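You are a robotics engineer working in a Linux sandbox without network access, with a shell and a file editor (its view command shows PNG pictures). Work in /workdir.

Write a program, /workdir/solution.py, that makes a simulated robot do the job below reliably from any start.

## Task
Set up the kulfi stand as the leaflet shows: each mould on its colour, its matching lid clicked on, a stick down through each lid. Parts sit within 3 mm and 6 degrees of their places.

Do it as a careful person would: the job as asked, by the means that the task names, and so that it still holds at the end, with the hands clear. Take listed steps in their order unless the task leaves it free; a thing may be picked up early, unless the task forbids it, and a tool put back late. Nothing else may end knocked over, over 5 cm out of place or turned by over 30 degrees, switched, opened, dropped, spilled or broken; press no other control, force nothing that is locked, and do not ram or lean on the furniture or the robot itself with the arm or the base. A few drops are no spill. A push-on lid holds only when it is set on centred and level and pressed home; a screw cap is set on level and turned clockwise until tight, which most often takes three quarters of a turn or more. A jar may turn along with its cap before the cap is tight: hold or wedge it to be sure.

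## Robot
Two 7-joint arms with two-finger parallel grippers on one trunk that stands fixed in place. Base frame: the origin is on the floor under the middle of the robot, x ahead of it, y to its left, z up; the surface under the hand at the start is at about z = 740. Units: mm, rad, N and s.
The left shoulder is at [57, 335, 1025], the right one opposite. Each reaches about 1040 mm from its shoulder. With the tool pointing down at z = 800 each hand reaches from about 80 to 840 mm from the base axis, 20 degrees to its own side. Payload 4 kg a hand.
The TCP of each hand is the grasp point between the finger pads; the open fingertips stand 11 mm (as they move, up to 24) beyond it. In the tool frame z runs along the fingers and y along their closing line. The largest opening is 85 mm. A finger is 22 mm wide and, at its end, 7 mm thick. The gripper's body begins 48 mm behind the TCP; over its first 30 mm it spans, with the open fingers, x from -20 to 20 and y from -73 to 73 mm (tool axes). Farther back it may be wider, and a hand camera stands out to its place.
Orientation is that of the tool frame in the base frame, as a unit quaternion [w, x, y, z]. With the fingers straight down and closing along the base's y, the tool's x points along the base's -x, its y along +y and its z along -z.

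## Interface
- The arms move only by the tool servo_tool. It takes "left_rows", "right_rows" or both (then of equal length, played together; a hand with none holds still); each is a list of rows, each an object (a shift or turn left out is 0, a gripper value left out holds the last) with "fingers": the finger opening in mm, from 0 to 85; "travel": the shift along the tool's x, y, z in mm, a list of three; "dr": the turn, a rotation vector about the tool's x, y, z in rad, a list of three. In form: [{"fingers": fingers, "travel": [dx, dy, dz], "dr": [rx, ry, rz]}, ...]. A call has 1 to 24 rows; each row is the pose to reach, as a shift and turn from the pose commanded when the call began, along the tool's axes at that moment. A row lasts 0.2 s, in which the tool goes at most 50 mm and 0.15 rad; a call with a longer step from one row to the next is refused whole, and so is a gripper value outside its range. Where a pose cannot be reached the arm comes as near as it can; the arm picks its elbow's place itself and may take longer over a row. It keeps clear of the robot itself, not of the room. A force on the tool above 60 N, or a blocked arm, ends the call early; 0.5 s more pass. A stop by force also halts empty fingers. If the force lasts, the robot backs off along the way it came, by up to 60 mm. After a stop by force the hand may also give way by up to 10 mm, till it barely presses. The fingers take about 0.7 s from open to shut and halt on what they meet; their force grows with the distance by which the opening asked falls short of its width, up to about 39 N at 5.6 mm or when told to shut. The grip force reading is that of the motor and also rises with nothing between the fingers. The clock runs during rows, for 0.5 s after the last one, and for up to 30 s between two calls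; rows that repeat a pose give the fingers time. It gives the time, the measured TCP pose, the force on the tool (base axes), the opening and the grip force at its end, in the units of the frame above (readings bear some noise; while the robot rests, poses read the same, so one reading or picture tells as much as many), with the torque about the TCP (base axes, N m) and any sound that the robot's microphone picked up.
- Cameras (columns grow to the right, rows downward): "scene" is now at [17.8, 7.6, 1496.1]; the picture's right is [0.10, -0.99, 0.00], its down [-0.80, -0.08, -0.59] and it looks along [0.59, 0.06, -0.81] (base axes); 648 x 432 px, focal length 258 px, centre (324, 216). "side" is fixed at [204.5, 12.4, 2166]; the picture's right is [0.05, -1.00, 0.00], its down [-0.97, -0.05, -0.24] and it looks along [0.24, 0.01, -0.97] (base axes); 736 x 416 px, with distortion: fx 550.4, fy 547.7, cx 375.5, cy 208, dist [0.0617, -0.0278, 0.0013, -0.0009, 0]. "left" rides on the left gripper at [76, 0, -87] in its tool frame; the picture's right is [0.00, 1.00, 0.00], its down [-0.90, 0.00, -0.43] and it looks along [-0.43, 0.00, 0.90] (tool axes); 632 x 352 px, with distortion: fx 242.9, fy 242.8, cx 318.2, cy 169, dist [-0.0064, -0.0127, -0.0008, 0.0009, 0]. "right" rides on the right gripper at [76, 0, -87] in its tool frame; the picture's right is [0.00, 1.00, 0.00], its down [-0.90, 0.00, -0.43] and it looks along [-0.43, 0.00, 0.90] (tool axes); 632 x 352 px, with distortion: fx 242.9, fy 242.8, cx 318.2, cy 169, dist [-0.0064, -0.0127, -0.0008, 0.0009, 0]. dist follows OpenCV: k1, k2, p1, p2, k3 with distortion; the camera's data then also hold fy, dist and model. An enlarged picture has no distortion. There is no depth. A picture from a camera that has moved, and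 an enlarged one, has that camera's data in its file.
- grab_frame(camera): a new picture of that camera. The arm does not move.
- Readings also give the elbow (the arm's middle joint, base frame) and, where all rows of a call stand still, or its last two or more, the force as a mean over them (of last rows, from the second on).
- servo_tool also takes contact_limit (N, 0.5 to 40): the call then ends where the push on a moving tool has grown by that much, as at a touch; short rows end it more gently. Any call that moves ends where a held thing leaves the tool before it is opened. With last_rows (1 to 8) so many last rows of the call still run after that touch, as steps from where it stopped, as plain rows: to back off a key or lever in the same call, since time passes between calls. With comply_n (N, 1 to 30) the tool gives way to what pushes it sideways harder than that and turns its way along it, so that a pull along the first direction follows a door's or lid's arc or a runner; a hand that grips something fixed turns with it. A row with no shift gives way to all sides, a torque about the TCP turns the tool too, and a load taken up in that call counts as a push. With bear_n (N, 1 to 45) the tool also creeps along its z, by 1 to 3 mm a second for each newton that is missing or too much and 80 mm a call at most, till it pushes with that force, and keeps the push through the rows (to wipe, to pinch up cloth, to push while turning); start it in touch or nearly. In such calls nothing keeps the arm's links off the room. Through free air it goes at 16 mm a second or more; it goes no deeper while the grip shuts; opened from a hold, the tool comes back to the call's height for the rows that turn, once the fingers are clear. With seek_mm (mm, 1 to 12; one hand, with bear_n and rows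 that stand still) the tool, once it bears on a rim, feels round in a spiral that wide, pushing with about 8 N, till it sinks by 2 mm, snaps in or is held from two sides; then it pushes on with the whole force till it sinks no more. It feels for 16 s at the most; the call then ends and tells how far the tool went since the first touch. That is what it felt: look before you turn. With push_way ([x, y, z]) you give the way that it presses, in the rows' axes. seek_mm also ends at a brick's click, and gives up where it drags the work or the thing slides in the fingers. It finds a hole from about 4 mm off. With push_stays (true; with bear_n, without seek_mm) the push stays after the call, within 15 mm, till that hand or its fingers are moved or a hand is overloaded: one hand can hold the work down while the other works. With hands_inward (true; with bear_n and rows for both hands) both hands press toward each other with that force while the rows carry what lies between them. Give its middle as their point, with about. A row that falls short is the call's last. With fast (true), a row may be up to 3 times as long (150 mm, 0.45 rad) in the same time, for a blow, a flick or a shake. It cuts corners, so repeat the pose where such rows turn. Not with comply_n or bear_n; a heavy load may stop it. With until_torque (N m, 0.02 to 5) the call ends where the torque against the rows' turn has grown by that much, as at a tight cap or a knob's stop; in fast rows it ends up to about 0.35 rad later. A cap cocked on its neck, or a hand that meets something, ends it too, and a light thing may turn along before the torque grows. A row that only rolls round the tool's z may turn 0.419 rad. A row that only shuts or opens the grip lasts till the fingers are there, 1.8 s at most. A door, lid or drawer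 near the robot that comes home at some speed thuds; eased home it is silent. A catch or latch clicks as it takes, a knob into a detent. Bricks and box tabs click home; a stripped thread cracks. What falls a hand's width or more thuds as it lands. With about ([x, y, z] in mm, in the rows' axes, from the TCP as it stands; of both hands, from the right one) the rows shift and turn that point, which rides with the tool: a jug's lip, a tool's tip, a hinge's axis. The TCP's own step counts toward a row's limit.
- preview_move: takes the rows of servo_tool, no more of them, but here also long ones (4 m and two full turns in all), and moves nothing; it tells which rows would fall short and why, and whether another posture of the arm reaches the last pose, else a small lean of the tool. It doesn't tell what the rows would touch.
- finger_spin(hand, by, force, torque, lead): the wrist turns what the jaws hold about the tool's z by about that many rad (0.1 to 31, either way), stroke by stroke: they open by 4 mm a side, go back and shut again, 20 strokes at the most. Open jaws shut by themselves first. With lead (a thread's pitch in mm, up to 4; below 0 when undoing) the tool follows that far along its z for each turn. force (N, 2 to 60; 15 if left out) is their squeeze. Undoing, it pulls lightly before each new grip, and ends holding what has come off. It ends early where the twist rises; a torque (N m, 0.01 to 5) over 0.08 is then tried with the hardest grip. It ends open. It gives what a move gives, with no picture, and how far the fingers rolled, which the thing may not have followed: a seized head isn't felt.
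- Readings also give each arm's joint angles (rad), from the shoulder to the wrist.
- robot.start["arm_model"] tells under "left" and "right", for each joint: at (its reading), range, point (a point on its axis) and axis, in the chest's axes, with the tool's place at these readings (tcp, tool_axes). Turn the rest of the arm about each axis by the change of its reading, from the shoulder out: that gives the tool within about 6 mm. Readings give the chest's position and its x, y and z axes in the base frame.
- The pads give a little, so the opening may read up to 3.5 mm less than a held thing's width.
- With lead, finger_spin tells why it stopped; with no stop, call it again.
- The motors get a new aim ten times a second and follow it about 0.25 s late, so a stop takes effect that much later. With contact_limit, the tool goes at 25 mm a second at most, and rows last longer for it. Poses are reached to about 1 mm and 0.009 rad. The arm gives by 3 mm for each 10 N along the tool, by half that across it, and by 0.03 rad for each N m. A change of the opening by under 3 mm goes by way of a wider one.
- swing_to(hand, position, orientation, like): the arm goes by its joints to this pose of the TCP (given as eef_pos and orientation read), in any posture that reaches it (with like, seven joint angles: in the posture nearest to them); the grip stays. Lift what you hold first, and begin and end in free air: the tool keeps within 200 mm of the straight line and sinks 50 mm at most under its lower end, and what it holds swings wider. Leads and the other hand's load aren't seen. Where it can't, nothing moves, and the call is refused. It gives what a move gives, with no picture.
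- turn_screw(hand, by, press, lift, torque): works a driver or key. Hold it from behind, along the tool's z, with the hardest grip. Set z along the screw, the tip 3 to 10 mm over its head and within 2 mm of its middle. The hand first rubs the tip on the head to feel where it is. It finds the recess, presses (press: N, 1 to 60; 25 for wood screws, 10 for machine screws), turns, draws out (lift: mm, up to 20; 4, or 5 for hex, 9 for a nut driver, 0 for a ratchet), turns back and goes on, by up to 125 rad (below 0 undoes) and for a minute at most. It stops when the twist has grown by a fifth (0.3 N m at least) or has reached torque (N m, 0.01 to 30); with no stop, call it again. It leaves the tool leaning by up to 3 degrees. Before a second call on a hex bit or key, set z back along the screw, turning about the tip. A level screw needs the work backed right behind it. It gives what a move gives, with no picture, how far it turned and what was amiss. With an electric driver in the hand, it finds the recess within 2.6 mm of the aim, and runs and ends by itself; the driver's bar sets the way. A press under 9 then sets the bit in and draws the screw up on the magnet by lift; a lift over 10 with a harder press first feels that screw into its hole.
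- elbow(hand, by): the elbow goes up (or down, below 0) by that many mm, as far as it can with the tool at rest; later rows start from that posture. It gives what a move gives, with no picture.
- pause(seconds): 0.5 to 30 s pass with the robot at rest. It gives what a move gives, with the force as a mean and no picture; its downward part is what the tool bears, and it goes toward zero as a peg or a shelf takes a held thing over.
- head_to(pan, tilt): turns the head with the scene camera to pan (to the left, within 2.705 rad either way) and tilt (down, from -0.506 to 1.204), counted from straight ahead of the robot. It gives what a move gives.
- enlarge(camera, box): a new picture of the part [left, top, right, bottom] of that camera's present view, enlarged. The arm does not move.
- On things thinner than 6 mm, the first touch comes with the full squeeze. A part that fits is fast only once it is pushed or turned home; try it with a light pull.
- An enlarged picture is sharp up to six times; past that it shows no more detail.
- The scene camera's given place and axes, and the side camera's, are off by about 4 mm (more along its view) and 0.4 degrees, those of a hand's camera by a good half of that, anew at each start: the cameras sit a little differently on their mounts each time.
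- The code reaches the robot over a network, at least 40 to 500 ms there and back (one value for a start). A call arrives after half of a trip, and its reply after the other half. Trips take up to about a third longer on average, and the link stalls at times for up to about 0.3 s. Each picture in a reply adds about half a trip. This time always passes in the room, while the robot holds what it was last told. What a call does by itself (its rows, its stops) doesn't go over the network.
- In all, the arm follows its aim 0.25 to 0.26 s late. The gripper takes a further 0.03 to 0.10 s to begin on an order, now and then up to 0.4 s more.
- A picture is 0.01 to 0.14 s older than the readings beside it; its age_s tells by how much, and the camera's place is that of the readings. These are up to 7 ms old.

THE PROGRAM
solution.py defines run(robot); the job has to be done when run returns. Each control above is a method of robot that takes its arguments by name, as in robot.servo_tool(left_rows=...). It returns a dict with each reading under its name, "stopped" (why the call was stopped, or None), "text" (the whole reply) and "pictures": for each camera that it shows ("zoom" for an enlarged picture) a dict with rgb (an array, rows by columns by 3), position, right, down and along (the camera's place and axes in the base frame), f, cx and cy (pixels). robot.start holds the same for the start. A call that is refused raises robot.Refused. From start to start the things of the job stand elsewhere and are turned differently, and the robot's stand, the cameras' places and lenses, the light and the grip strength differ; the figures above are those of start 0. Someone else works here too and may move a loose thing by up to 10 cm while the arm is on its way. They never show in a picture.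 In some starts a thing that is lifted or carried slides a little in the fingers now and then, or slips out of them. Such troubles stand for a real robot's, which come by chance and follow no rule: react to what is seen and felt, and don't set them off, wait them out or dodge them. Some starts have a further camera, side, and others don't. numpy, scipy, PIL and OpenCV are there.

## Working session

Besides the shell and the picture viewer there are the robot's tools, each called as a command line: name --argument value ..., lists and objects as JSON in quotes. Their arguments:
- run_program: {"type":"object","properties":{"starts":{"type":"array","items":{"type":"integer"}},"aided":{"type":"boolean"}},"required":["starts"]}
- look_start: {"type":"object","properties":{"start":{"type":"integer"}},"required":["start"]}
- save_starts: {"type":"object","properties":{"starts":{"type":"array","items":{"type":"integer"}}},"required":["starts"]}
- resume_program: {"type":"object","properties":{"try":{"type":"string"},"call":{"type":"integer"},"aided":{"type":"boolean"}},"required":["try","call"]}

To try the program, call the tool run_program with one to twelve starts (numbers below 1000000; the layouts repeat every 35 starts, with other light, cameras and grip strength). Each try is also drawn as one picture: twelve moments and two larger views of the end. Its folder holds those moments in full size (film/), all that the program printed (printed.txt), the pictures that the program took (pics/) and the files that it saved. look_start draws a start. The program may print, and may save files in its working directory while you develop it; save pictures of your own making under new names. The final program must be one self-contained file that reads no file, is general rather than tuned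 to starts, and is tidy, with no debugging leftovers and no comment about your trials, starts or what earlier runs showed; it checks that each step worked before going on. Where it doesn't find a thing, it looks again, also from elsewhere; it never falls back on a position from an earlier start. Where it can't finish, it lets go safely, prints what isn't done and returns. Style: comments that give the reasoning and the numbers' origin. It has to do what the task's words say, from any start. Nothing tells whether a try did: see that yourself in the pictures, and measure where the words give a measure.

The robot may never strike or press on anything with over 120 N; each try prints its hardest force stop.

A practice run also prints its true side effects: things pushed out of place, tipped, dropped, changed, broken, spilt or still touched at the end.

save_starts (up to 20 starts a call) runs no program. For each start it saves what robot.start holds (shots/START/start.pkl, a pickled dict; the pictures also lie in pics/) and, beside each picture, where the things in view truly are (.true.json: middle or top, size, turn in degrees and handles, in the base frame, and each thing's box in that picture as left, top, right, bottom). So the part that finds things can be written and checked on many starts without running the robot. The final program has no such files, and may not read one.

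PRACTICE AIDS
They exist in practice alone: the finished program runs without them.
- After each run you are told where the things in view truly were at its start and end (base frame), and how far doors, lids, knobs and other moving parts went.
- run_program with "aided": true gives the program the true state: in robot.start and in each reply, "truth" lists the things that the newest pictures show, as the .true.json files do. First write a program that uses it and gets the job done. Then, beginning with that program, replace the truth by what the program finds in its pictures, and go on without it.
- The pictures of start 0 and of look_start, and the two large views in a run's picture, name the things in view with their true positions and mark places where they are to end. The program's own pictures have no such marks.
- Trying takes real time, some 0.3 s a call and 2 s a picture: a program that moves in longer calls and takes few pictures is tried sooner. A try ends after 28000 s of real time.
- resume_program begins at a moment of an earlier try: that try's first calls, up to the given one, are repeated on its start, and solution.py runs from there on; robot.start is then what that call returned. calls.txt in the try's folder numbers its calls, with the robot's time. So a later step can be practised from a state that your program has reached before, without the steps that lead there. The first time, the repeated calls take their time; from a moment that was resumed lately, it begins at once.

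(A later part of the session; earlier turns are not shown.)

run_program --starts '[4,7,10,11,12,14,15,17]' --aided true

```text
start 4: the program ran to its end; ended at 792 s after 565 calls; force stops 0; side effects: none; picture: runs/019_start4/film.png
truly, at the start (base frame, mm): kulfi stand middle [575.0, 50.0, 775.0], turned -90.0 degrees; white mould holder middle [605.0, 376.0, 754.0], turned 14.0 degrees; orange kulfi mould middle [669.0, 58.0, 782.0], turned -142.0 degrees; bamboo stick middle [518.0, 254.0, 817.0], turned -76.0 degrees; green kulfi mould middle [405.0, -40.0, 782.0], turned -107.0 degrees; bamboo stick middle [591.0, 273.0, 817.0], turned -76.0 degrees; pink kulfi mould middle [535.0, -190.0, 792.0], turned 125.0 degrees; bamboo stick middle [665.0, 291.0, 817.0], turned -76.0 degrees; blue kulfi mould middle [411.0, -202.0, 757.0], turned 105.0 degrees; bamboo stick middle [739.0, 309.0, 817.0], turned -76.0 degrees; orange mould lid middle [568.0, -294.0, 760.0], turned -159.0 degrees; green mould lid middle [726.0, -386.0, 750.0], turned -138.0 degrees; pink mould lid middle [478.0, -338.0, 760.0], turned 29.0 degrees; blue mould lid middle [683.0, -50.0, 750.0], turned 3.0 degrees; kulfi parts board middle [616.0, 332.0, 759.0], turned -76.0 degrees; kulfi parts board middle [618.0, -255.0, 749.0], turned -82.0 degrees
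truly, at the end (base frame, mm): kulfi stand middle [575.0, 50.0, 775.0], turned -90.0 degrees; white mould holder middle [575.0, 50.0, 801.0], turned 90.0 degrees; orange kulfi mould middle [575.0, 143.0, 793.0], turned 169.0 degrees; bamboo stick middle [575.0, 144.0, 822.0], turned -79.0 degrees; green kulfi mould middle [575.0, 81.0, 793.0], turned -104.0 degrees; bamboo stick middle [575.0, 82.0, 822.0], turned -138.0 degrees; pink kulfi mould middle [574.0, 18.0, 793.0], turned 172.0 degrees; bamboo stick middle [575.0, 18.0, 822.0], turned -74.0 degrees; blue kulfi mould middle [575.0, -44.0, 793.0], turned 53.0 degrees; bamboo stick middle [575.0, -43.0, 822.0], turned -57.0 degrees; orange mould lid middle [575.0, 143.0, 838.0], turned -30.0 degrees; green mould lid middle [575.0, 81.0, 838.0], turned -170.0 degrees; pink mould lid middle [574.0, 18.0, 838.0], turned 36.0 degrees; blue mould lid middle [574.0, -44.0, 838.0], turned 77.0 degrees
The left arm was stopped: chaos: the held thing left the tool.
The right arm was stopped: chaos: the held thing left the tool.
The right arm was stopped: chaos: the held thing left the tool.
The kulfi stand is set up.
calls 565 pics 127 real 834 cpu 75

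start 7: the program ran to its end; ended at 827 s after 556 calls; force stops 0; side effects: none; picture: runs/019_start7/film.png
truly, at the start (base frame, mm): kulfi stand middle [581.0, -30.0, 775.0], turned -12.0 degrees; white mould holder middle [626.0, 276.0, 754.0], turned 11.0 degrees; orange kulfi mould middle [733.0, -273.0, 792.0], turned -166.0 degrees; bamboo stick middle [533.0, 158.0, 817.0], turned -79.0 degrees; green kulfi mould middle [563.0, -250.0, 792.0], turned 17.0 degrees; bamboo stick middle [608.0, 173.0, 817.0], turned -79.0 degrees; pink kulfi mould middle [684.0, -149.0, 783.0], turned 62.0 degrees; bamboo stick middle [682.0, 188.0, 817.0], turned -79.0 degrees; blue kulfi mould middle [500.0, -476.0, 783.0], turned -22.0 degrees; bamboo stick middle [757.0, 202.0, 817.0], turned -79.0 degrees; orange mould lid middle [396.0, -196.0, 750.0], turned -26.0 degrees; green mould lid middle [640.0, -435.0, 750.0], turned 115.0 degrees; pink mould lid middle [478.0, -183.0, 750.0], turned -81.0 degrees; blue mould lid middle [759.0, -419.0, 750.0], turned -20.0 degrees; kulfi parts board middle [588.0, -315.0, 749.0], turned -80.0 degrees; kulfi parts board middle [635.0, 232.0, 759.0], turned -79.0 degrees
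truly, at the end (base frame, mm): kulfi stand middle [581.0, -30.0, 775.0], turned -12.0 degrees; white mould holder middle [580.0, -30.0, 801.0], turned -12.0 degrees; orange kulfi mould middle [488.0, -9.0, 793.0], turned -165.0 degrees; bamboo stick middle [489.0, -10.0, 822.0], turned -82.0 degrees; green kulfi mould middle [551.0, -23.0, 793.0], turned 18.0 degrees; bamboo stick middle [550.0, -22.0, 822.0], turned -83.0 degrees; pink kulfi mould middle [611.0, -35.0, 794.0], turned 66.0 degrees; bamboo stick middle [610.0, -36.0, 823.0], turned -80.0 degrees; blue kulfi mould middle [672.0, -49.0, 794.0], turned -11.0 degrees; bamboo stick middle [671.0, -50.0, 823.0], turned -90.0 degrees; orange mould lid middle [488.0, -9.0, 838.0], turned -26.0 degrees; green mould lid middle [551.0, -23.0, 838.0], turned 144.0 degrees; pink mould lid middle [610.0, -35.0, 838.0], turned -82.0 degrees; blue mould lid middle [672.0, -49.0, 838.0], turned -23.0 degrees
The left arm was stopped: chaos: the held thing left the tool.
The blue lid has been moved.
The kulfi stand is set up.
calls 556 pics 116 real 841 cpu 56

start 10: the program ran to its end; ended at 627 s after 461 calls; force stops 0; side effects: none; picture: runs/019_start10/film.png
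truly, at the start (base frame, mm): kulfi stand middle [575.0, 150.0, 775.0], turned -90.0 degrees; white mould holder middle [605.0, 464.0, 754.0], turned 12.0 degrees; orange kulfi mould middle [669.0, -12.0, 782.0], turned 84.0 degrees; bamboo stick middle [514.0, 345.0, 817.0], turned -78.0 degrees; green kulfi mould middle [480.0, -259.0, 782.0], turned 161.0 degrees; bamboo stick middle [588.0, 361.0, 817.0], turned -78.0 degrees; pink kulfi mould middle [458.0, -111.0, 792.0], turned -54.0 degrees; bamboo stick middle [662.0, 377.0, 817.0], turned -78.0 degrees; blue kulfi mould middle [464.0, 163.0, 782.0], turned 55.0 degrees; bamboo stick middle [737.0, 393.0, 817.0], turned -78.0 degrees; orange mould lid middle [565.0, -168.0, 760.0], turned 39.0 degrees; green mould lid middle [674.0, 103.0, 750.0], turned 130.0 degrees; pink mould lid middle [723.0, -190.0, 760.0], turned 8.0 degrees; blue mould lid middle [458.0, 75.0, 750.0], turned -164.0 degrees; kulfi parts board middle [614.0, 420.0, 759.0], turned -78.0 degrees; kulfi parts board middle [625.0, -141.0, 749.0], turned -73.0 degrees
truly, at the end (base frame, mm): kulfi stand middle [575.0, 150.0, 775.0], turned -90.0 degrees; white mould holder middle [575.0, 150.0, 801.0], turned 90.0 degrees; orange kulfi mould middle [575.0, 243.0, 793.0], turned 84.0 degrees; bamboo stick middle [575.0, 243.0, 822.0], turned -77.0 degrees; green kulfi mould middle [574.0, 181.0, 793.0], turned 152.0 degrees; bamboo stick middle [573.0, 181.0, 822.0], turned -137.0 degrees; pink kulfi mould middle [575.0, 119.0, 793.0], turned -53.0 degrees; bamboo stick middle [575.0, 118.0, 822.0], turned -76.0 degrees; blue kulfi mould middle [575.0, 58.0, 793.0], turned 90.0 degrees; bamboo stick middle [575.0, 58.0, 822.0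], turned -63.0 degrees; orange mould lid middle [575.0, 243.0, 838.0], turned 10.0 degrees; green mould lid middle [574.0, 181.0, 838.0], turned 68.0 degrees; pink mould lid middle [575.0, 119.0, 838.0], turned -107.0 degrees; blue mould lid middle [575.0, 58.0, 838.0], turned -143.0 degrees; kulfi parts board middle [614.0, 420.0, 759.0], turned -78.0 degrees
The right arm was stopped: chaos: the held thing left the tool.
The orange lid is not where it was.
The kulfi stand is set up.
calls 461 pics 115 real 670 cpu 59

start 11: the program ran to its end; ended at 936 s after 548 calls; force stops 0; side effects: none; picture: runs/019_start11/film.png
truly, at the start (base frame, mm): kulfi stand middle [485.0, -21.0, 775.0], turned 174.0 degrees; white mould holder middle [655.0, 264.0, 754.0], turned 12.0 degrees; orange kulfi mould middle [670.0, -326.0, 792.0], turned 6.0 degrees; bamboo stick middle [564.0, 146.0, 817.0], turned -78.0 degrees; green kulfi mould middle [743.0, -66.0, 782.0], turned -114.0 degrees; bamboo stick middle [638.0, 161.0, 817.0], turned -78.0 degrees; pink kulfi mould middle [641.0, -132.0, 782.0], turned 104.0 degrees; bamboo stick middle [712.0, 177.0, 817.0], turned -78.0 degrees; blue kulfi mould middle [498.0, -317.0, 792.0], turned -100.0 degrees; bamboo stick middle [786.0, 193.0, 817.0], turned -78.0 degrees; orange mould lid middle [523.0, -486.0, 756.0], turned 2.0 degrees; green mould lid middle [849.0, -388.0, 756.0], turned 86.0 degrees; pink mould lid middle [732.0, -159.0, 750.0], turned -9.0 degrees; blue mould lid middle [565.0, -283.0, 760.0], turned 38.0 degrees; kulfi parts board middle [664.0, 220.0, 759.0], turned -78.0 degrees; kulfi parts board middle [655.0, -336.0, 749.0], turned -73.0 degrees
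truly, at the end (base frame, mm): kulfi stand middle [485.0, -21.0, 775.0], turned 174.0 degrees; white mould holder middle [485.0, -21.0, 801.0], turned -6.0 degrees; orange kulfi mould middle [577.0, -32.0, 793.0], turned 140.0 degrees; bamboo stick middle [578.0, -31.0, 822.0], turned -76.0 degrees; green kulfi mould middle [516.0, -24.0, 793.0], turned -110.0 degrees; bamboo stick middle [516.0, -25.0, 823.0], turned -76.0 degrees; pink kulfi mould middle [454.0, -18.0, 793.0], turned 99.0 degrees; bamboo stick middle [455.0, -18.0, 822.0], turned -75.0 degrees; blue kulfi mould middle [391.0, -11.0, 793.0], turned -93.0 degrees; bamboo stick middle [391.0, -12.0, 822.0], turned -75.0 degrees; orange mould lid middle [577.0, -32.0, 838.0], turned 173.0 degrees; green mould lid middle [516.0, -24.0, 838.0], turned 109.0 degrees; pink mould lid middle [454.0, -18.0, 838.0], turned -16.0 degrees; blue mould lid middle [391.0, -11.0, 838.0], turned 34.0 degrees; cooker leaflet middle [370.0, 939.0, 1213.0], turned 0.0 degrees
The orange mould has been moved.
The right arm was stopped: chaos: the held thing left the tool.
The right arm was stopped: chaos: the held thing left the tool.
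The kulfi stand is set up.
calls 548 pics 130 real 907 cpu 81

start 12: the program ran to its end; ended at 1487 s after 733 calls; force stops 0; side effects: none; picture: runs/019_start12/film.png
truly, at the start (base frame, mm): kulfi stand middle [587.0, 84.0, 775.0], turned -172.0 degrees; white mould holder middle [621.0, 372.0, 754.0], turned 12.0 degrees; orange kulfi mould middle [686.0, -69.0, 782.0], turned -18.0 degrees; bamboo stick middle [529.0, 254.0, 817.0], turned -78.0 degrees; green kulfi mould middle [544.0, -37.0, 782.0], turned -16.0 degrees; bamboo stick middle [603.0, 270.0, 817.0], turned -78.0 degrees; pink kulfi mould middle [427.0, -37.0, 783.0], turned 164.0 degrees; bamboo stick middle [677.0, 285.0, 817.0], turned -78.0 degrees; blue kulfi mould middle [387.0, -322.0, 783.0], turned 150.0 degrees; bamboo stick middle [752.0, 300.0, 817.0], turned -78.0 degrees; orange mould lid middle [392.0, -171.0, 750.0], turned 135.0 degrees; green mould lid middle [653.0, -381.0, 750.0], turned -13.0 degrees; pink mould lid middle [485.0, -380.0, 750.0], turned 109.0 degrees; blue mould lid middle [507.0, -140.0, 750.0], turned 85.0 degrees; kulfi parts board middle [630.0, 328.0, 759.0], turned -78.0 degrees; kulfi parts board middle [581.0, -252.0, 749.0], turned -86.0 degrees
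truly, at the end (base frame, mm): kulfi stand middle [587.0, 84.0, 775.0], turned -172.0 degrees; white mould holder middle [587.0, 84.0, 801.0], turned 8.0 degrees; orange kulfi mould middle [678.0, 97.0, 793.0], turned -17.0 degrees; bamboo stick middle [529.0, 254.0, 817.0], turned -78.0 degrees; green kulfi mould middle [617.0, 88.0, 793.0], turned -17.0 degrees; bamboo stick middle [603.0, 270.0, 817.0], turned -78.0 degrees; pink kulfi mould middle [556.0, 79.0, 793.0], turned 163.0 degrees; bamboo stick middle [677.0, 285.0, 817.0], turned -78.0 degrees; blue kulfi mould middle [494.0, 72.0, 793.0], turned 174.0 degrees; bamboo stick middle [752.0, 300.0, 817.0], turned -78.0 degrees; orange mould lid middle [413.0, -103.0, 750.0], turned 157.0 degrees; green mould lid middle [617.0, 88.0, 838.0], turned -22.0 degrees; pink mould lid middle [556.0, 79.0, 838.0], turned 59.0 degrees; blue mould lid middle [494.0, 72.0, 838.0], turned 144.0 degrees
The right arm was stopped: chaos: the held thing left the tool.
The left arm was stopped: chaos: the held thing left the tool.
Something new has come near the blue lid.
The right arm was stopped: chaos: the held thing left the tool.
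Not done: orange lid, stick for the orange mould, stick for the green mould, stick for the pink mould, stick for the blue mould.
calls 733 pics 159 real 1275 cpu 226

start 14: the program ran to its end; ended at 389 s after 201 calls; force stops 0; side effects: none; picture: runs/019_start14/film.png
truly, at the start (base frame, mm): kulfi stand middle [491.0, -10.0, 775.0], turned -34.0 degrees; white mould holder middle [662.0, 321.0, 754.0], turned 14.0 degrees; orange kulfi mould middle [466.0, -340.0, 782.0], turned 150.0 degrees; bamboo stick middle [574.0, 200.0, 817.0], turned -76.0 degrees; green kulfi mould middle [555.0, -438.0, 782.0], turned -76.0 degrees; bamboo stick middle [648.0, 218.0, 817.0], turned -76.0 degrees; pink kulfi mould middle [731.0, -67.0, 782.0], turned 98.0 degrees; bamboo stick middle [722.0, 236.0, 817.0], turned -76.0 degrees; blue kulfi mould middle [708.0, -430.0, 783.0], turned 161.0 degrees; bamboo stick middle [795.0, 254.0, 817.0], turned -76.0 degrees; orange mould lid middle [626.0, -342.0, 760.0], turned -85.0 degrees; green mould lid middle [829.0, -397.0, 750.0], turned 126.0 degrees; pink mould lid middle [464.0, -232.0, 750.0], turned 149.0 degrees; blue mould lid middle [737.0, -285.0, 760.0], turned -57.0 degrees; kulfi parts board middle [661.0, -294.0, 749.0], turned -85.0 degrees; kulfi parts board middle [672.0, 277.0, 759.0], turned -76.0 degrees
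truly, at the end (base frame, mm): kulfi stand middle [491.0, -10.0, 775.0], turned -34.0 degrees; white mould holder middle [491.0, -10.0, 801.0], turned -34.0 degrees; orange kulfi mould middle [466.0, -340.0, 782.0], turned 150.0 degrees; bamboo stick middle [574.0, 200.0, 817.0], turned -76.0 degrees; green kulfi mould middle [555.0, -438.0, 782.0], turned -76.0 degrees; bamboo stick middle [648.0, 218.0, 817.0], turned -76.0 degrees; pink kulfi mould middle [731.0, -67.0, 782.0], turned 98.0 degrees; bamboo stick middle [721.0, 236.0, 817.0], turned -76.0 degrees; blue kulfi mould middle [708.0, -430.0, 783.0], turned 161.0 degrees; bamboo stick middle [795.0, 254.0, 817.0], turned -76.0 degrees; orange mould lid middle [626.0, -342.0, 760.0], turned -85.0 degrees; green mould lid middle [829.0, -397.0, 750.0], turned 126.0 degrees; pink mould lid middle [464.0, -232.0, 750.0], turned 149.0 degrees; blue mould lid middle [737.0, -285.0, 760.0], turned -57.0 degrees
The left arm was stopped: chaos: the held thing left the tool.
The holder is not to be seen.
The holder is not to be seen.
Not done: holder, orange mould, green mould, pink mould, blue mould, orange lid, green lid, pink lid, blue lid, stick for the orange mould, stick for the green mould, stick for the pink mould, stick for the blue mould.
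calls 201 pics 67 real 268 cpu 43

start 15: the program ran to its end; ended at 171 s after 102 calls; force stops 0; side effects: none; picture: runs/019_start15/film.png
truly, at the start (base frame, mm): kulfi stand middle [553.0, 39.0, 775.0], turned 12.0 degrees; white mould holder middle [630.0, 317.0, 754.0], turned 9.0 degrees; orange kulfi mould middle [835.0, -289.0, 782.0], turned -130.0 degrees; bamboo stick middle [534.0, 203.0, 817.0], turned -81.0 degrees; green kulfi mould middle [474.0, -212.0, 792.0], turned -30.0 degrees; bamboo stick middle [608.0, 215.0, 817.0], turned -81.0 degrees; pink kulfi mould middle [441.0, -106.0, 783.0], turned 132.0 degrees; bamboo stick middle [684.0, 228.0, 817.0], turned -81.0 degrees; blue kulfi mould middle [405.0, -245.0, 783.0], turned -90.0 degrees; bamboo stick middle [758.0, 240.0, 817.0], turned -81.0 degrees; orange mould lid middle [699.0, -85.0, 750.0], turned -43.0 degrees; green mould lid middle [676.0, -378.0, 750.0], turned -57.0 degrees; pink mould lid middle [571.0, -405.0, 750.0], turned 30.0 degrees; blue mould lid middle [514.0, -124.0, 750.0], turned -172.0 degrees; kulfi parts board middle [637.0, 273.0, 759.0], turned -81.0 degrees; kulfi parts board middle [615.0, -270.0, 749.0], turned -78.0 degrees
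truly, at the end (base frame, mm): kulfi stand middle [553.0, 39.0, 775.0], turned 12.0 degrees; white mould holder middle [630.0, 317.0, 754.0], turned 9.0 degrees; orange kulfi mould middle [835.0, -289.0, 782.0], turned -130.0 degrees; bamboo stick middle [534.0, 203.0, 817.0], turned -81.0 degrees; green kulfi mould middle [474.0, -212.0, 792.0], turned -30.0 degrees; bamboo stick middle [608.0, 215.0, 817.0], turned -81.0 degrees; pink kulfi mould middle [441.0, -106.0, 783.0], turned 132.0 degrees; bamboo stick middle [684.0, 228.0, 817.0], turned -81.0 degrees; blue kulfi mould middle [405.0, -245.0, 783.0], turned -90.0 degrees; bamboo stick middle [758.0, 240.0, 817.0], turned -81.0 degrees; orange mould lid middle [699.0, -85.0, 750.0], turned -43.0 degrees; green mould lid middle [676.0, -378.0, 750.0], turned -57.0 degrees; pink mould lid middle [571.0, -405.0, 750.0], turned 30.0 degrees; blue mould lid middle [514.0, -124.0, 750.0], turned -172.0 degrees
The right camera does not see the stand where it was.
The right camera does not see the stand where it was.
The right camera does not see the stand where it was.
The right camera does not see the stand where it was.
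Not done: holder, orange mould, green mould, pink mould, blue mould, orange lid, green lid, pink lid, blue lid, stick for the orange mould, stick for the green mould, stick for the pink mould, stick for the blue mould.
calls 102 pics 36 real 132 cpu 27

start 17: the program ran to its end; ended at 2061 s after 953 calls; force stops 0; side effects: none; picture: runs/019_start17/film.png
truly, at the start (base frame, mm): kulfi stand middle [625.0, 0.0, 775.0], turned -90.0 degrees; white mould holder middle [665.0, 323.0, 754.0], turned 11.0 degrees; orange kulfi mould middle [591.0, -433.0, 782.0], turned 107.0 degrees; bamboo stick middle [573.0, 205.0, 817.0], turned -79.0 degrees; green kulfi mould middle [537.0, 14.0, 782.0], turned -98.0 degrees; bamboo stick middle [647.0, 220.0, 817.0], turned -79.0 degrees; pink kulfi mould middle [711.0, -268.0, 792.0], turned -71.0 degrees; bamboo stick middle [722.0, 235.0, 817.0], turned -79.0 degrees; blue kulfi mould middle [452.0, -71.0, 783.0], turned -52.0 degrees; bamboo stick middle [796.0, 250.0, 817.0], turned -79.0 degrees; orange mould lid middle [492.0, -351.0, 750.0], turned -180.0 degrees; green mould lid middle [874.0, -257.0, 750.0], turned 65.0 degrees; pink mould lid middle [445.0, -147.0, 750.0], turned 107.0 degrees; blue mould lid middle [679.0, -373.0, 757.0], turned -19.0 degrees; kulfi parts board middle [665.0, -270.0, 749.0], turned -78.0 degrees; kulfi parts board middle [674.0, 279.0, 759.0], turned -79.0 degrees
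truly, at the end (base frame, mm): kulfi stand middle [625.0, 0.0, 775.0], turned -90.0 degrees; white mould holder middle [625.0, 0.0, 801.0], turned -90.0 degrees; orange kulfi mould middle [625.0, 93.0, 793.0], turned -172.0 degrees; bamboo stick middle [573.0, 205.0, 817.0], turned -79.0 degrees; green kulfi mould middle [625.0, 31.0, 793.0], turned -94.0 degrees; bamboo stick middle [647.0, 220.0, 817.0], turned -79.0 degrees; pink kulfi mould middle [625.0, -32.0, 793.0], turned 1.0 degrees; bamboo stick middle [722.0, 235.0, 817.0], turned -79.0 degrees; blue kulfi mould middle [624.0, -94.0, 793.0], turned -54.0 degrees; bamboo stick middle [796.0, 250.0, 817.0], turned -79.0 degrees; orange mould lid middle [467.0, -119.0, 750.0], turned -69.0 degrees; green mould lid middle [625.0, 31.0, 838.0], turned -86.0 degrees; pink mould lid middle [625.0, -32.0, 838.0], turned 156.0 degrees; blue mould lid middle [624.0, -94.0, 838.0], turned -53.0 degrees
The right arm was stopped: chaos: the held thing left the tool.
The right arm was stopped: chaos: the held thing left the tool.
The right arm was stopped: chaos: the held thing left the tool.
Not done: orange lid, stick for the orange mould, stick for the green mould, stick for the pink mould, stick for the blue mould.
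calls 953 pics 166 real 1624 cpu 254
```

```bash
cd /workdir; head -14 runs/019_start15/log.txt | cut -c1-250; echo; grep -v "     fit\| press \[\|settle err" runs/019_start14/log.txt | cut -c1-170 | head -20; grep "fit" runs/019_start14/log.txt | sed -n 7,30p | cut -c1-150
```

```text
[7 t8] SURVEY 4 missing [] [('stand', 565, 48, 751, 0), ('leaflet', 853, -12, 740, 0), ('board wit', 647, 287, 750, 0), ('board wit', 632, -264, 750, 0), ('holder', 642, 332, 755, 2), ('orange mo', 855, -283, 782, 1), ('green mou', 485, -208, 792, 1)
[25 t48]     fit 10 stand [564.2  41.1 750.7] d [-0.9 -6.8  0. ] tilt 0.0 sup 0.31 fill 0.67 n 1393
[25 t48] PRINT The right camera does not see the stand where it was.
[32 t56] SURVEY 29 missing [] [('stand', 565, 48, 751, 0), ('leaflet', 853, -12, 740, 0), ('board wit', 647, 287, 750, 0), ('board wit', 632, -264, 750, 0), ('holder', 642, 332, 755, 2), ('orange mo', 855, -283, 782, 1), ('green mou', 485, -208, 792,
[49 t84]     fit 35 stand [562.2  40.6 750.7] d [-2.9 -7.3  0. ] tilt 0.0 sup 0.33 fill 0.67 n 1394
[49 t84] PRINT The right camera does not see the stand where it was.
[56 t92] SURVEY 53 missing ['leaflet'] [('stand', 565, 48, 751, 0), ('board wit', 647, 287, 750, 0), ('board wit', 632, -264, 750, 0), ('holder', 642, 332, 755, 2), ('orange mo', 855, -283, 782, 1), ('green mou', 485, -208, 792, 1), ('pink moul', 451
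[73 t121]     fit 59 stand [562.8  40.7 750.7] d [-2.3 -7.2 -0. ] tilt 0.0 sup 0.33 fill 0.67 n 1398
[73 t121] PRINT The right camera does not see the stand where it was.
[81 t134] SURVEY 78 missing [] [('stand', 565, 48, 751, 0), ('leaflet', 853, -12, 740, 0), ('board wit', 647, 287, 750, 0), ('board wit', 632, -264, 750, 0), ('holder', 642, 332, 755, 2), ('orange mo', 855, -283, 782, 1), ('green mou', 485, -208, 792
[99 t163]     fit 84 stand [564.   41.1 750.7] d [-1.1 -6.8  0. ] tilt 0.0 sup 0.31 fill 0.67 n 1392
[99 t163] PRINT The right camera does not see the stand where it was.
[102 t171] PRINT Not done: holder, orange mould, green mould, pink mould, blue mould, orange lid, green lid, pink lid, blue lid, stick for the orange mould, stick for the green mould, stick for the pink mould, stick for the blue mould.

[7 t8] SURVEY 4 missing [] [('stand', 486, -9, 751, 0), ('leaflet', 828, 13, 740, 0), ('board wit', 668, 278, 750, 0), ('board wit', 652, -291, 750, 0), ('holder', 655, 3
[21 t46] CALIB right [490.5  -9.1 750.7] -33.75 [ 2.5 -0.9 -1.5 -0.1  0.1  0.2]
[39 t78] CALIB left [490.8  -8.4 750.7] -33.53 [-1.5 -2.8  1.3 -0.2  0.3 -0.1]
[39 t78] SURVEY 4 missing [] [('stand', 491, -9, 751, 0), ('leaflet', 835, 15, 740, 0), ('board wit', 672, 280, 750, 0), ('board wit', 660, -292, 750, 0), ('holder', 661,
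[40 t84]    short [-4.9 -0.4  5.5] [ 0.  -0.5  0.1] rows 10 post 685 1.46 0.00 3.39 [0.059, 0.902, 0.202, 0.778, -0.161, 1.461, -0.161]
[43 t85]   seen holder [661.8 321.9 753. ] tilt 0  ERR [-0.2  0.9 -1. ] tilt 0
[47 t90]   last look [ 0.1  0.5 -0. ]
[49 t93]   sink to 772.2 at 772.1 touched False F [ 0.  -0.6  0.9]
[50 t95]   grip 0 -> 55.9 F [ 0.   0.5 -0.3]
[52 t98] FETCHED holder left lean -0 cost 1.1 [-0.   0.  19.1] 
[56 t104]   in hand [-0.8 -1.  19.6] lean -0.1 0.1  ERR [ 0.4  1.1 -1.8] tilt 0
[58 t108] CHAOS drop holder [488.9  -8.4 845.3]
[60 t111]   grip 0 -> 0.0 F [-0.6 -0.4  0.4]
[60 t111] PRINT The left arm was stopped: chaos: the held thing left the tool.
[67 t118] SURVEY 64 missing ['stand'] [('leaflet', 835, 15, 740, 0), ('board wit', 672, 278, 750, 0), ('board wit', 660, -292, 750, 0), ('holder', 503, 8, 744, 2), ('oran
[126 t245] PRINT The holder is not to be seen.
[133 t250] SURVEY 130 missing ['stand'] [('leaflet', 835, 15, 740, 0), ('board wit', 672, 278, 750, 0), ('board wit', 660, -292, 750, 0), ('holder', 504, 9, 744, 1), ('or
[194 t377] PRINT The holder is not to be seen.
[200 t382] SURVEY 197 missing ['stand'] [('leaflet', 835, 15, 740, 0), ('board wit', 672, 278, 750, 0), ('board wit', 660, -292, 750, 0), ('holder', 504, 9, 744, 1), ('or
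[201 t389] PRINT Not done: holder, orange mould, green mould, pink mould, blue mould, orange lid, green lid, pink lid, blue lid, stick for the orange mould, stick for the
[56 t104]     fit 56 holder [447.4 -79.9 826.2] d [ 0.6  0.8 -0.6] tilt 0.3 sup 0.75 fill 0.80 n 318
[56 t104]     fit 56 holder [448.6 -81.6 824.4] d [-0.3  0.5 -2.5] tilt 7.2 sup 0.39 fill 0.85 n 314
[56 t104]     fit 56 holder [447.4 -79.9 826.2] d [ 1.3  0.3 -0.8] tilt 0.3 sup 0.75 fill 0.80 n 318
[56 t104]     fit 56 holder [452.1 -84.  822.8] d [ 2.5 -1.4 -4.4] tilt 18.9 sup 0.24 fill 0.80 n 308
[56 t104]     fit 56 holder [447.5 -81.  825.7] d [ 2.2 -1.3 -1.5] tilt 17.7 sup 0.25 fill 0.73 n 262
[57 t104]     fit 57 stand [490.8  -7.8 750.7] d [ 0.1  0.9 -0. ] tilt 0.0 sup 0.98 fill 1.00 n 152
[101 t194]     fit 97 holder [494.5  26.  795.9] d [ 8.5 -2.  -7.1] tilt 43.0 sup 0.27 fill 0.74 n 611
[166 t322]     fit 163 holder [495.1  26.  795.8] d [ 3.1 -2.  -1.2] tilt 42.9 sup 0.28 fill 0.75 n 614
[166 t322]     fit 163 holder [493.3  30.4 793.3] d [ 1.3  2.4 -3.7] tilt 42.9 sup 0.26 fill 0.68 n 601
[166 t322]     fit 163 holder [490.4  25.4 798.7] d [-1.6 -2.6  1.7] tilt 42.9 sup 0.23 fill 0.62 n 601
[166 t322]     fit 163 holder [475.1  24.9 802.2] d [ 1.1 -3.1 -0.8] tilt 40.0 sup 0.18 fill 0.78 n 593
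[166 t322]     fit 163 holder [481.9  17.4 809.3] d [-4.1  1.4 -5.7] tilt 43.0 sup 0.30 fill 0.85 n 611
[166 t322]     fit 163 holder [476.3  32.4 796.2] d [ 2.3  4.4 -6.8] tilt 40.9 sup 0.18 fill 0.74 n 574
```

```bash
cd /workdir; grep -v "     fit\| press \[\|settle err\|last look" runs/019_start12/log.txt | cut -c1-170 | grep -A200 "CHAOS drop orange lid" | grep -i "orange lid\|sink\|grip\|stroke" | head -60
```

```text
[222 t370] CHAOS drop orange lid [473.4 -76.6 880.2]
[224 t373]   grip 0 -> 0.0 F [-0.5  0.2 -0.1]
[238 t398] FOUND orange lid [ 384.3 -206.6  754.5] tilt 162  ERR [0.6 0.  0.3] tilt 180
[244 t416]   seen orange lid [ 384.  -207.8  756.8] tilt 169  ERR [ 0.3 -0.6  2.4] tilt 180
[249 t430]   sink to 776.1 at 776.2 touched False F [-0.2 -0.2  0. ]
[250 t432]   grip 0 -> 50.7 F [ 0.5  0.3 -0.3]
[251 t433] FETCHED orange lid right lean 135 cost 6.8 [-5.7  0.  19.5] wayside [387.  -54.8 765.1] tilt 90
[257 t446]   sink to 768.9 at 776.0 touched True F [ 0.  -0.4  0.2]
[258 t447]   grip 60.26 -> 60.9 F [-0.1  0.1 -0.4]
[265 t462] FOUND orange lid [408.2 -92.7 750.5] tilt 15  ERR [-0.9  1.4  4.9] tilt 180
[272 t476]   seen orange lid [409.8 -94.  757.2] tilt 166  ERR [1.5 1.  2.8] tilt 180
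[280 t499]   seen orange lid [408.2 -93.7 756.8] tilt 168  ERR [-0.6 -0.3  2.4] tilt 180
[288 t521]   sink to 770.2 at 770.4 touched False F [-0.9  0.1  0.2]
[289 t523]   grip 0 -> 52.0 F [ 0.8  0.1 -0.5]
[290 t524] FETCHED orange lid right lean 135 cost 6.7 [-0.2  0.  17.1] wayside [387.  -54.8 765.1] tilt 90
[294 t536]   sink to 771.1 at 778.2 touched True F [-0.5 -0.1  1. ]
[295 t538]   grip 60.26 -> 61.0 F [-0.7  0.2 -0.4]
[302 t553] FOUND orange lid [409.1 -93.8 750.9] tilt 15  ERR [-1.4  2.2  5.3] tilt 180
[311 t574]   seen orange lid [410.9 -95.5 755.5] tilt 159  ERR [0.3 1.  1.3] tilt 180
[318 t595]   seen orange lid [410.2 -94.8 756.7] tilt 167  ERR [-0.3  1.1  2.4] tilt 180
[324 t611]   sink to 771.3 at 772.1 touched False F [-0.8 -0.7  0.4]
[325 t612]   grip 0 -> 50.6 F [0.2 1.8 0.1]
[326 t614] FETCHED orange lid right lean 135 cost 5.7 [-0.3  0.  17.9] wayside [387.  -54.8 765.1] tilt 90
[331 t628]   sink to 771.5 at 779.9 touched True F [-0.3 -0.5  0.8]
[332 t630]   grip 60.26 -> 60.8 F [ 0.3 -0.1  0.6]
[339 t645] FOUND orange lid [406.6 -86.5 751.1] tilt 14  ERR [-1.4  1.9  5.5] tilt 180
[346 t659]   seen orange lid [408.4 -87.7 757.1] tilt 165  ERR [1.  1.3 2.8] tilt 180
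[354 t683]   seen orange lid [406.9 -87.7 756.9] tilt 168  ERR [-0.9 -0.2  2.5] tilt 180
[363 t705]   sink to 770.5 at 769.7 touched False F [-0.1  1.2 -0.2]
[364 t707]   grip 0 -> 51.4 F [0.2 0.3 0.3]
[366 t710] FETCHED orange lid right lean 135 cost 6.6 [ 0.1  0.  16.2] wayside [387.  -54.8 765.1] tilt 90
[371 t723]   sink to 770.7 at 777.9 touched True F [ 0.5 -0.2  0.8]
[372 t724]   grip 60.26 -> 60.5 F [-0.5  0.1 -0.5]
[380 t741] FOUND orange lid [403.4 -99.3 749.3] tilt 2  ERR [0.5 0.7 3.8] tilt 180
[388 t761]   seen orange lid [403.7 -99.3 754.9] tilt 177  ERR [0.6 0.5 0.4] tilt 180
[397 t786]   seen orange lid [402.8 -98.8 754.4] tilt 178  ERR [-0.2  1.  -0.1] tilt 180
[403 t802]   sink to 766.0 at 766.8 touched False F [-0.2  1.   0. ]
[404 t804]   grip 0 -> 50.8 F [-0.4  1.  -0.3]
[406 t806] FETCHED orange lid right lean 135 cost 5.7 [-0.3  0.  18. ] wayside [387.  -54.8 765.1] tilt 90
[413 t823]   sink to 771.6 at 779.0 touched True F [-0.5  0.   1.3]
[414 t825]   grip 60.26 -> 60.0 F [-0.6  0.6 -0.2]
[423 t842] FOUND orange lid [405.5 -95.8 750.6] tilt 14  ERR [-0.2  3.1  5. ] tilt 180
[431 t862]   seen orange lid [406.5 -97.6 755.6] tilt 161  ERR [1.4 1.9 1.3] tilt 180
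[439 t886]   seen orange lid [405.7 -97.1 756.8] tilt 168  ERR [0.6 1.8 2.4] tilt 180
[444 t900]   sink to 771.2 at 772.0 touched False F [-0.9  0.1  0.1]
[445 t902]   grip 0 -> 50.8 F [ 1.1 -0.1  0.1]
[446 t904] FETCHED orange lid right lean 135 cost 5.7 [ 0.3  0.  18.4] wayside [387.  -54.8 765.1] tilt 90
[451 t919]   sink to 772.4 at 779.7 touched True F [-0.7  0.3  1. ]
[452 t921]   grip 60.26 -> 61.3 F [ 0.  -0.9  0.3]
[459 t936] FOUND orange lid [409.4 -90.5 749.2] tilt 2  ERR [1.5 0.6 3.7] tilt 180
[465 t950]   seen orange lid [409.2 -90.7 754.9] tilt 179  ERR [1.2 0.3 0.4] tilt 180
[474 t974]   seen orange lid [409.  -90.6 754.8] tilt 178  ERR [0.9 0.5 0.3] tilt 180
[479 t989]   sink to 766.4 at 767.0 touched False F [-0.6 -1.1  1.1]
[480 t990]   grip 0 -> 50.6 F [-0.7  0.9  2.6]
[481 t992] FETCHED orange lid right lean 135 cost 5.7 [ 0.4  0.  18.4] wayside [387.  -54.8 765.1] tilt 90
[485 t1002]   sink to 772.5 at 779.2 touched True F [ 0.2 -0.1  1.2]
[486 t1004]   grip 60.26 -> 60.0 F [-0.5  1.   0.3]
[493 t1020] FOUND orange lid [406.7 -96.2 750.2] tilt 176  ERR [ 0.4  0.9 -4.3] tilt 180
[498 t1038]   seen orange lid [406.5 -96.8 754.9] tilt 178  ERR [0.4 0.3 0.4] tilt 180
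[502 t1051]   sink to 766.5 at 765.8 touched False F [ 0.3  1.  -0.4]
```

```bash
cd /workdir/dev && wc -l p*.py && cat build.sh && cat p1_base.py p1b_dims.py
```

```text
   104 p1_base.py
    27 p1b_dims.py
   530 p2_vision.py
   258 p3_arm.py
   384 p4_scene.py
   347 p5_plan.py
   639 p6_job.py
    98 p9_dev.py
  2387 total
#!/bin/sh
cd /workdir/dev
cat p1_base.py p1b_dims.py p2_vision.py p3_arm.py p4_scene.py p5_plan.py p6_job.py > ../solution.py
[ "$1" = final ] || sed "s/@CHAOS@/$1/" p9_dev.py >> ../solution.py
python3 -m py_compile ../solution.py && wc -l ../solution.py
import itertools
from functools import lru_cache

import cv2
import numpy as np
from scipy import ndimage
from scipy.spatial import ConvexHull
from scipy.spatial.transform import Rotation

UP = np.array([0.0, 0.0, 1.0])
TAU = 2 * np.pi


class Trouble(Exception):
    """A step did not work out; the caller looks at the table afresh."""


# ---------------------------------------------------------------------------
# Poses
# ---------------------------------------------------------------------------

def unit(v):
    v = np.asarray(v, float)
    return v / np.maximum(np.linalg.norm(v, axis=-1, keepdims=True), 1e-12)


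def turn(rotvec):
    return Rotation.from_rotvec(rotvec).as_matrix()


def rotvec_of(R):
    return Rotation.from_matrix(R).as_rotvec()


def swing(a, b):
    """Rotation vector of the shortest turn from direction a to direction b."""
    c = np.cross(a, b)
    s = np.linalg.norm(c)
    if s < 1e-9:
        return np.zeros(3) if np.dot(a, b) > 0 else np.pi * unit(np.cross(a, [0.6, 0.8, 0.1]))
    return c / s * np.arctan2(s, np.dot(a, b))


def angle_between(a, b):
    return float(np.arccos(np.clip(np.dot(unit(a), unit(b)), -1, 1)))


def wrap(a):
    return (a + np.pi) % TAU - np.pi


class Pose:
    """A place p and axes R (columns); a * b chains them, a(points) maps points."""

    def __init__(self, p=(0, 0, 0), R=None):
        self.p = np.array(p, float)
        self.R = np.eye(3) if R is None else np.array(R, float)

    def __mul__(self, other):
        return Pose(self(other.p), self.R @ other.R)

    def __call__(self, points):
        return np.asarray(points, float) @ self.R.T + self.p

    def inverse(self):
        return Pose(-self.R.T @ self.p, self.R.T)

    def shifted(self, by):
        return Pose(self.p + by, self.R)

    def raised(self, by):
        return self.shifted(by * UP)

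    @property
    def axis(self):
        return self.R[:, 2]

    @property
    def yaw(self):
        return float(np.arctan2(self.R[1, 0], self.R[0, 0]))

    @property
    def tilt(self):
        return angle_between(self.axis, UP)


def level(p, yaw=0.0):
    return Pose(p, turn(yaw * UP))


def along(p, axis):
    """Pose of a round thing with its foot at p and this axis."""
    return Pose(p, turn(swing(UP, unit(axis))))


def pointing_down(heading):
    """Tool axes with the fingers down and the hand camera looking along heading."""
    return turn(heading * UP) @ np.diag([-1.0, 1.0, -1.0])


def lean_and_heading(R):
    lean = swing(-UP, R[:, 2])
    x = turn(-lean) @ R[:, 0]
    return lean, np.arctan2(-x[1], -x[0])
# ---------------------------------------------------------------------------
# The set's dimensions (mm), measured in calibrated close-ups. Lengths and
# widths of plates (_L, _W) are halves, counted from the middle.
# ---------------------------------------------------------------------------

TABLE = 740.0
TABLE_X, TABLE_Y = (200.0, 1030.0), (-760.0, 760.0)   # where things are looked for
COLOURS = ("orange", "green", "pink", "blue")   # in their order along the stand
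SEATS = (-93.0, -31.0, 31.0, 93.0)
STAND_L, STAND_W, STAND_T = 148.0, 45.0, 10.7
STRIPE_L, STRIPE_W = 43.0, 19.75
RING_R, RING_H = 19.0, 4.0
POST_X, POST_R, POST_H, PIN_R, PIN_TOP = 133.0, 8.0, 46.3, 3.5, 60.3
HOLDER_L, HOLDER_W, HOLDER_T = 146.0, 28.0, 4.0
HOLE_R, PIN_HOLE_R = 20.35, 4.6
MOULD_H, MOULD_R, MOULD_FOOT_R, MOULD_MOUTH_R, MOULD_CONE_H = 85.0, 21.4, 11.85, 19.65, 74.2
MOULD_SLOPE = np.arctan((MOULD_R - MOULD_FOOT_R) / MOULD_CONE_H)
LID_R, LID_H, LID_MOUTH_R = 25.13, 12.0, 22.5
COLLAR_R, COLLAR_MOUTH_R, COLLAR_TOP = 7.5, 5.75, 21.0
LID_SEAT = 76.5      # of a clicked lid's lower rim above the mould's foot
STICK_R, STICK_LENGTH = 3.0, 135.0
STICK_SEAT = 4.3     # of a stick's tip above the mould's foot
BOARD_W, BOARD_L, BOARD_T = 90.0, 155.0, 10.0
BOARD_ROW = (-114.0, -38.0, 38.0, 114.0)   # sockets for sticks on one board, rings on the other
SOCKET_X, SOCKET_R, SOCKET_H = 51.5, 11.0, 28.0
BOARD_RING_X, BOARD_RING_R, BOARD_RING_H = -50.5, 21.0, 8.0
LEAFLET_W, LEAFLET_H, LEAFLET_BACK = 210.0, 265.0, 130.0
```

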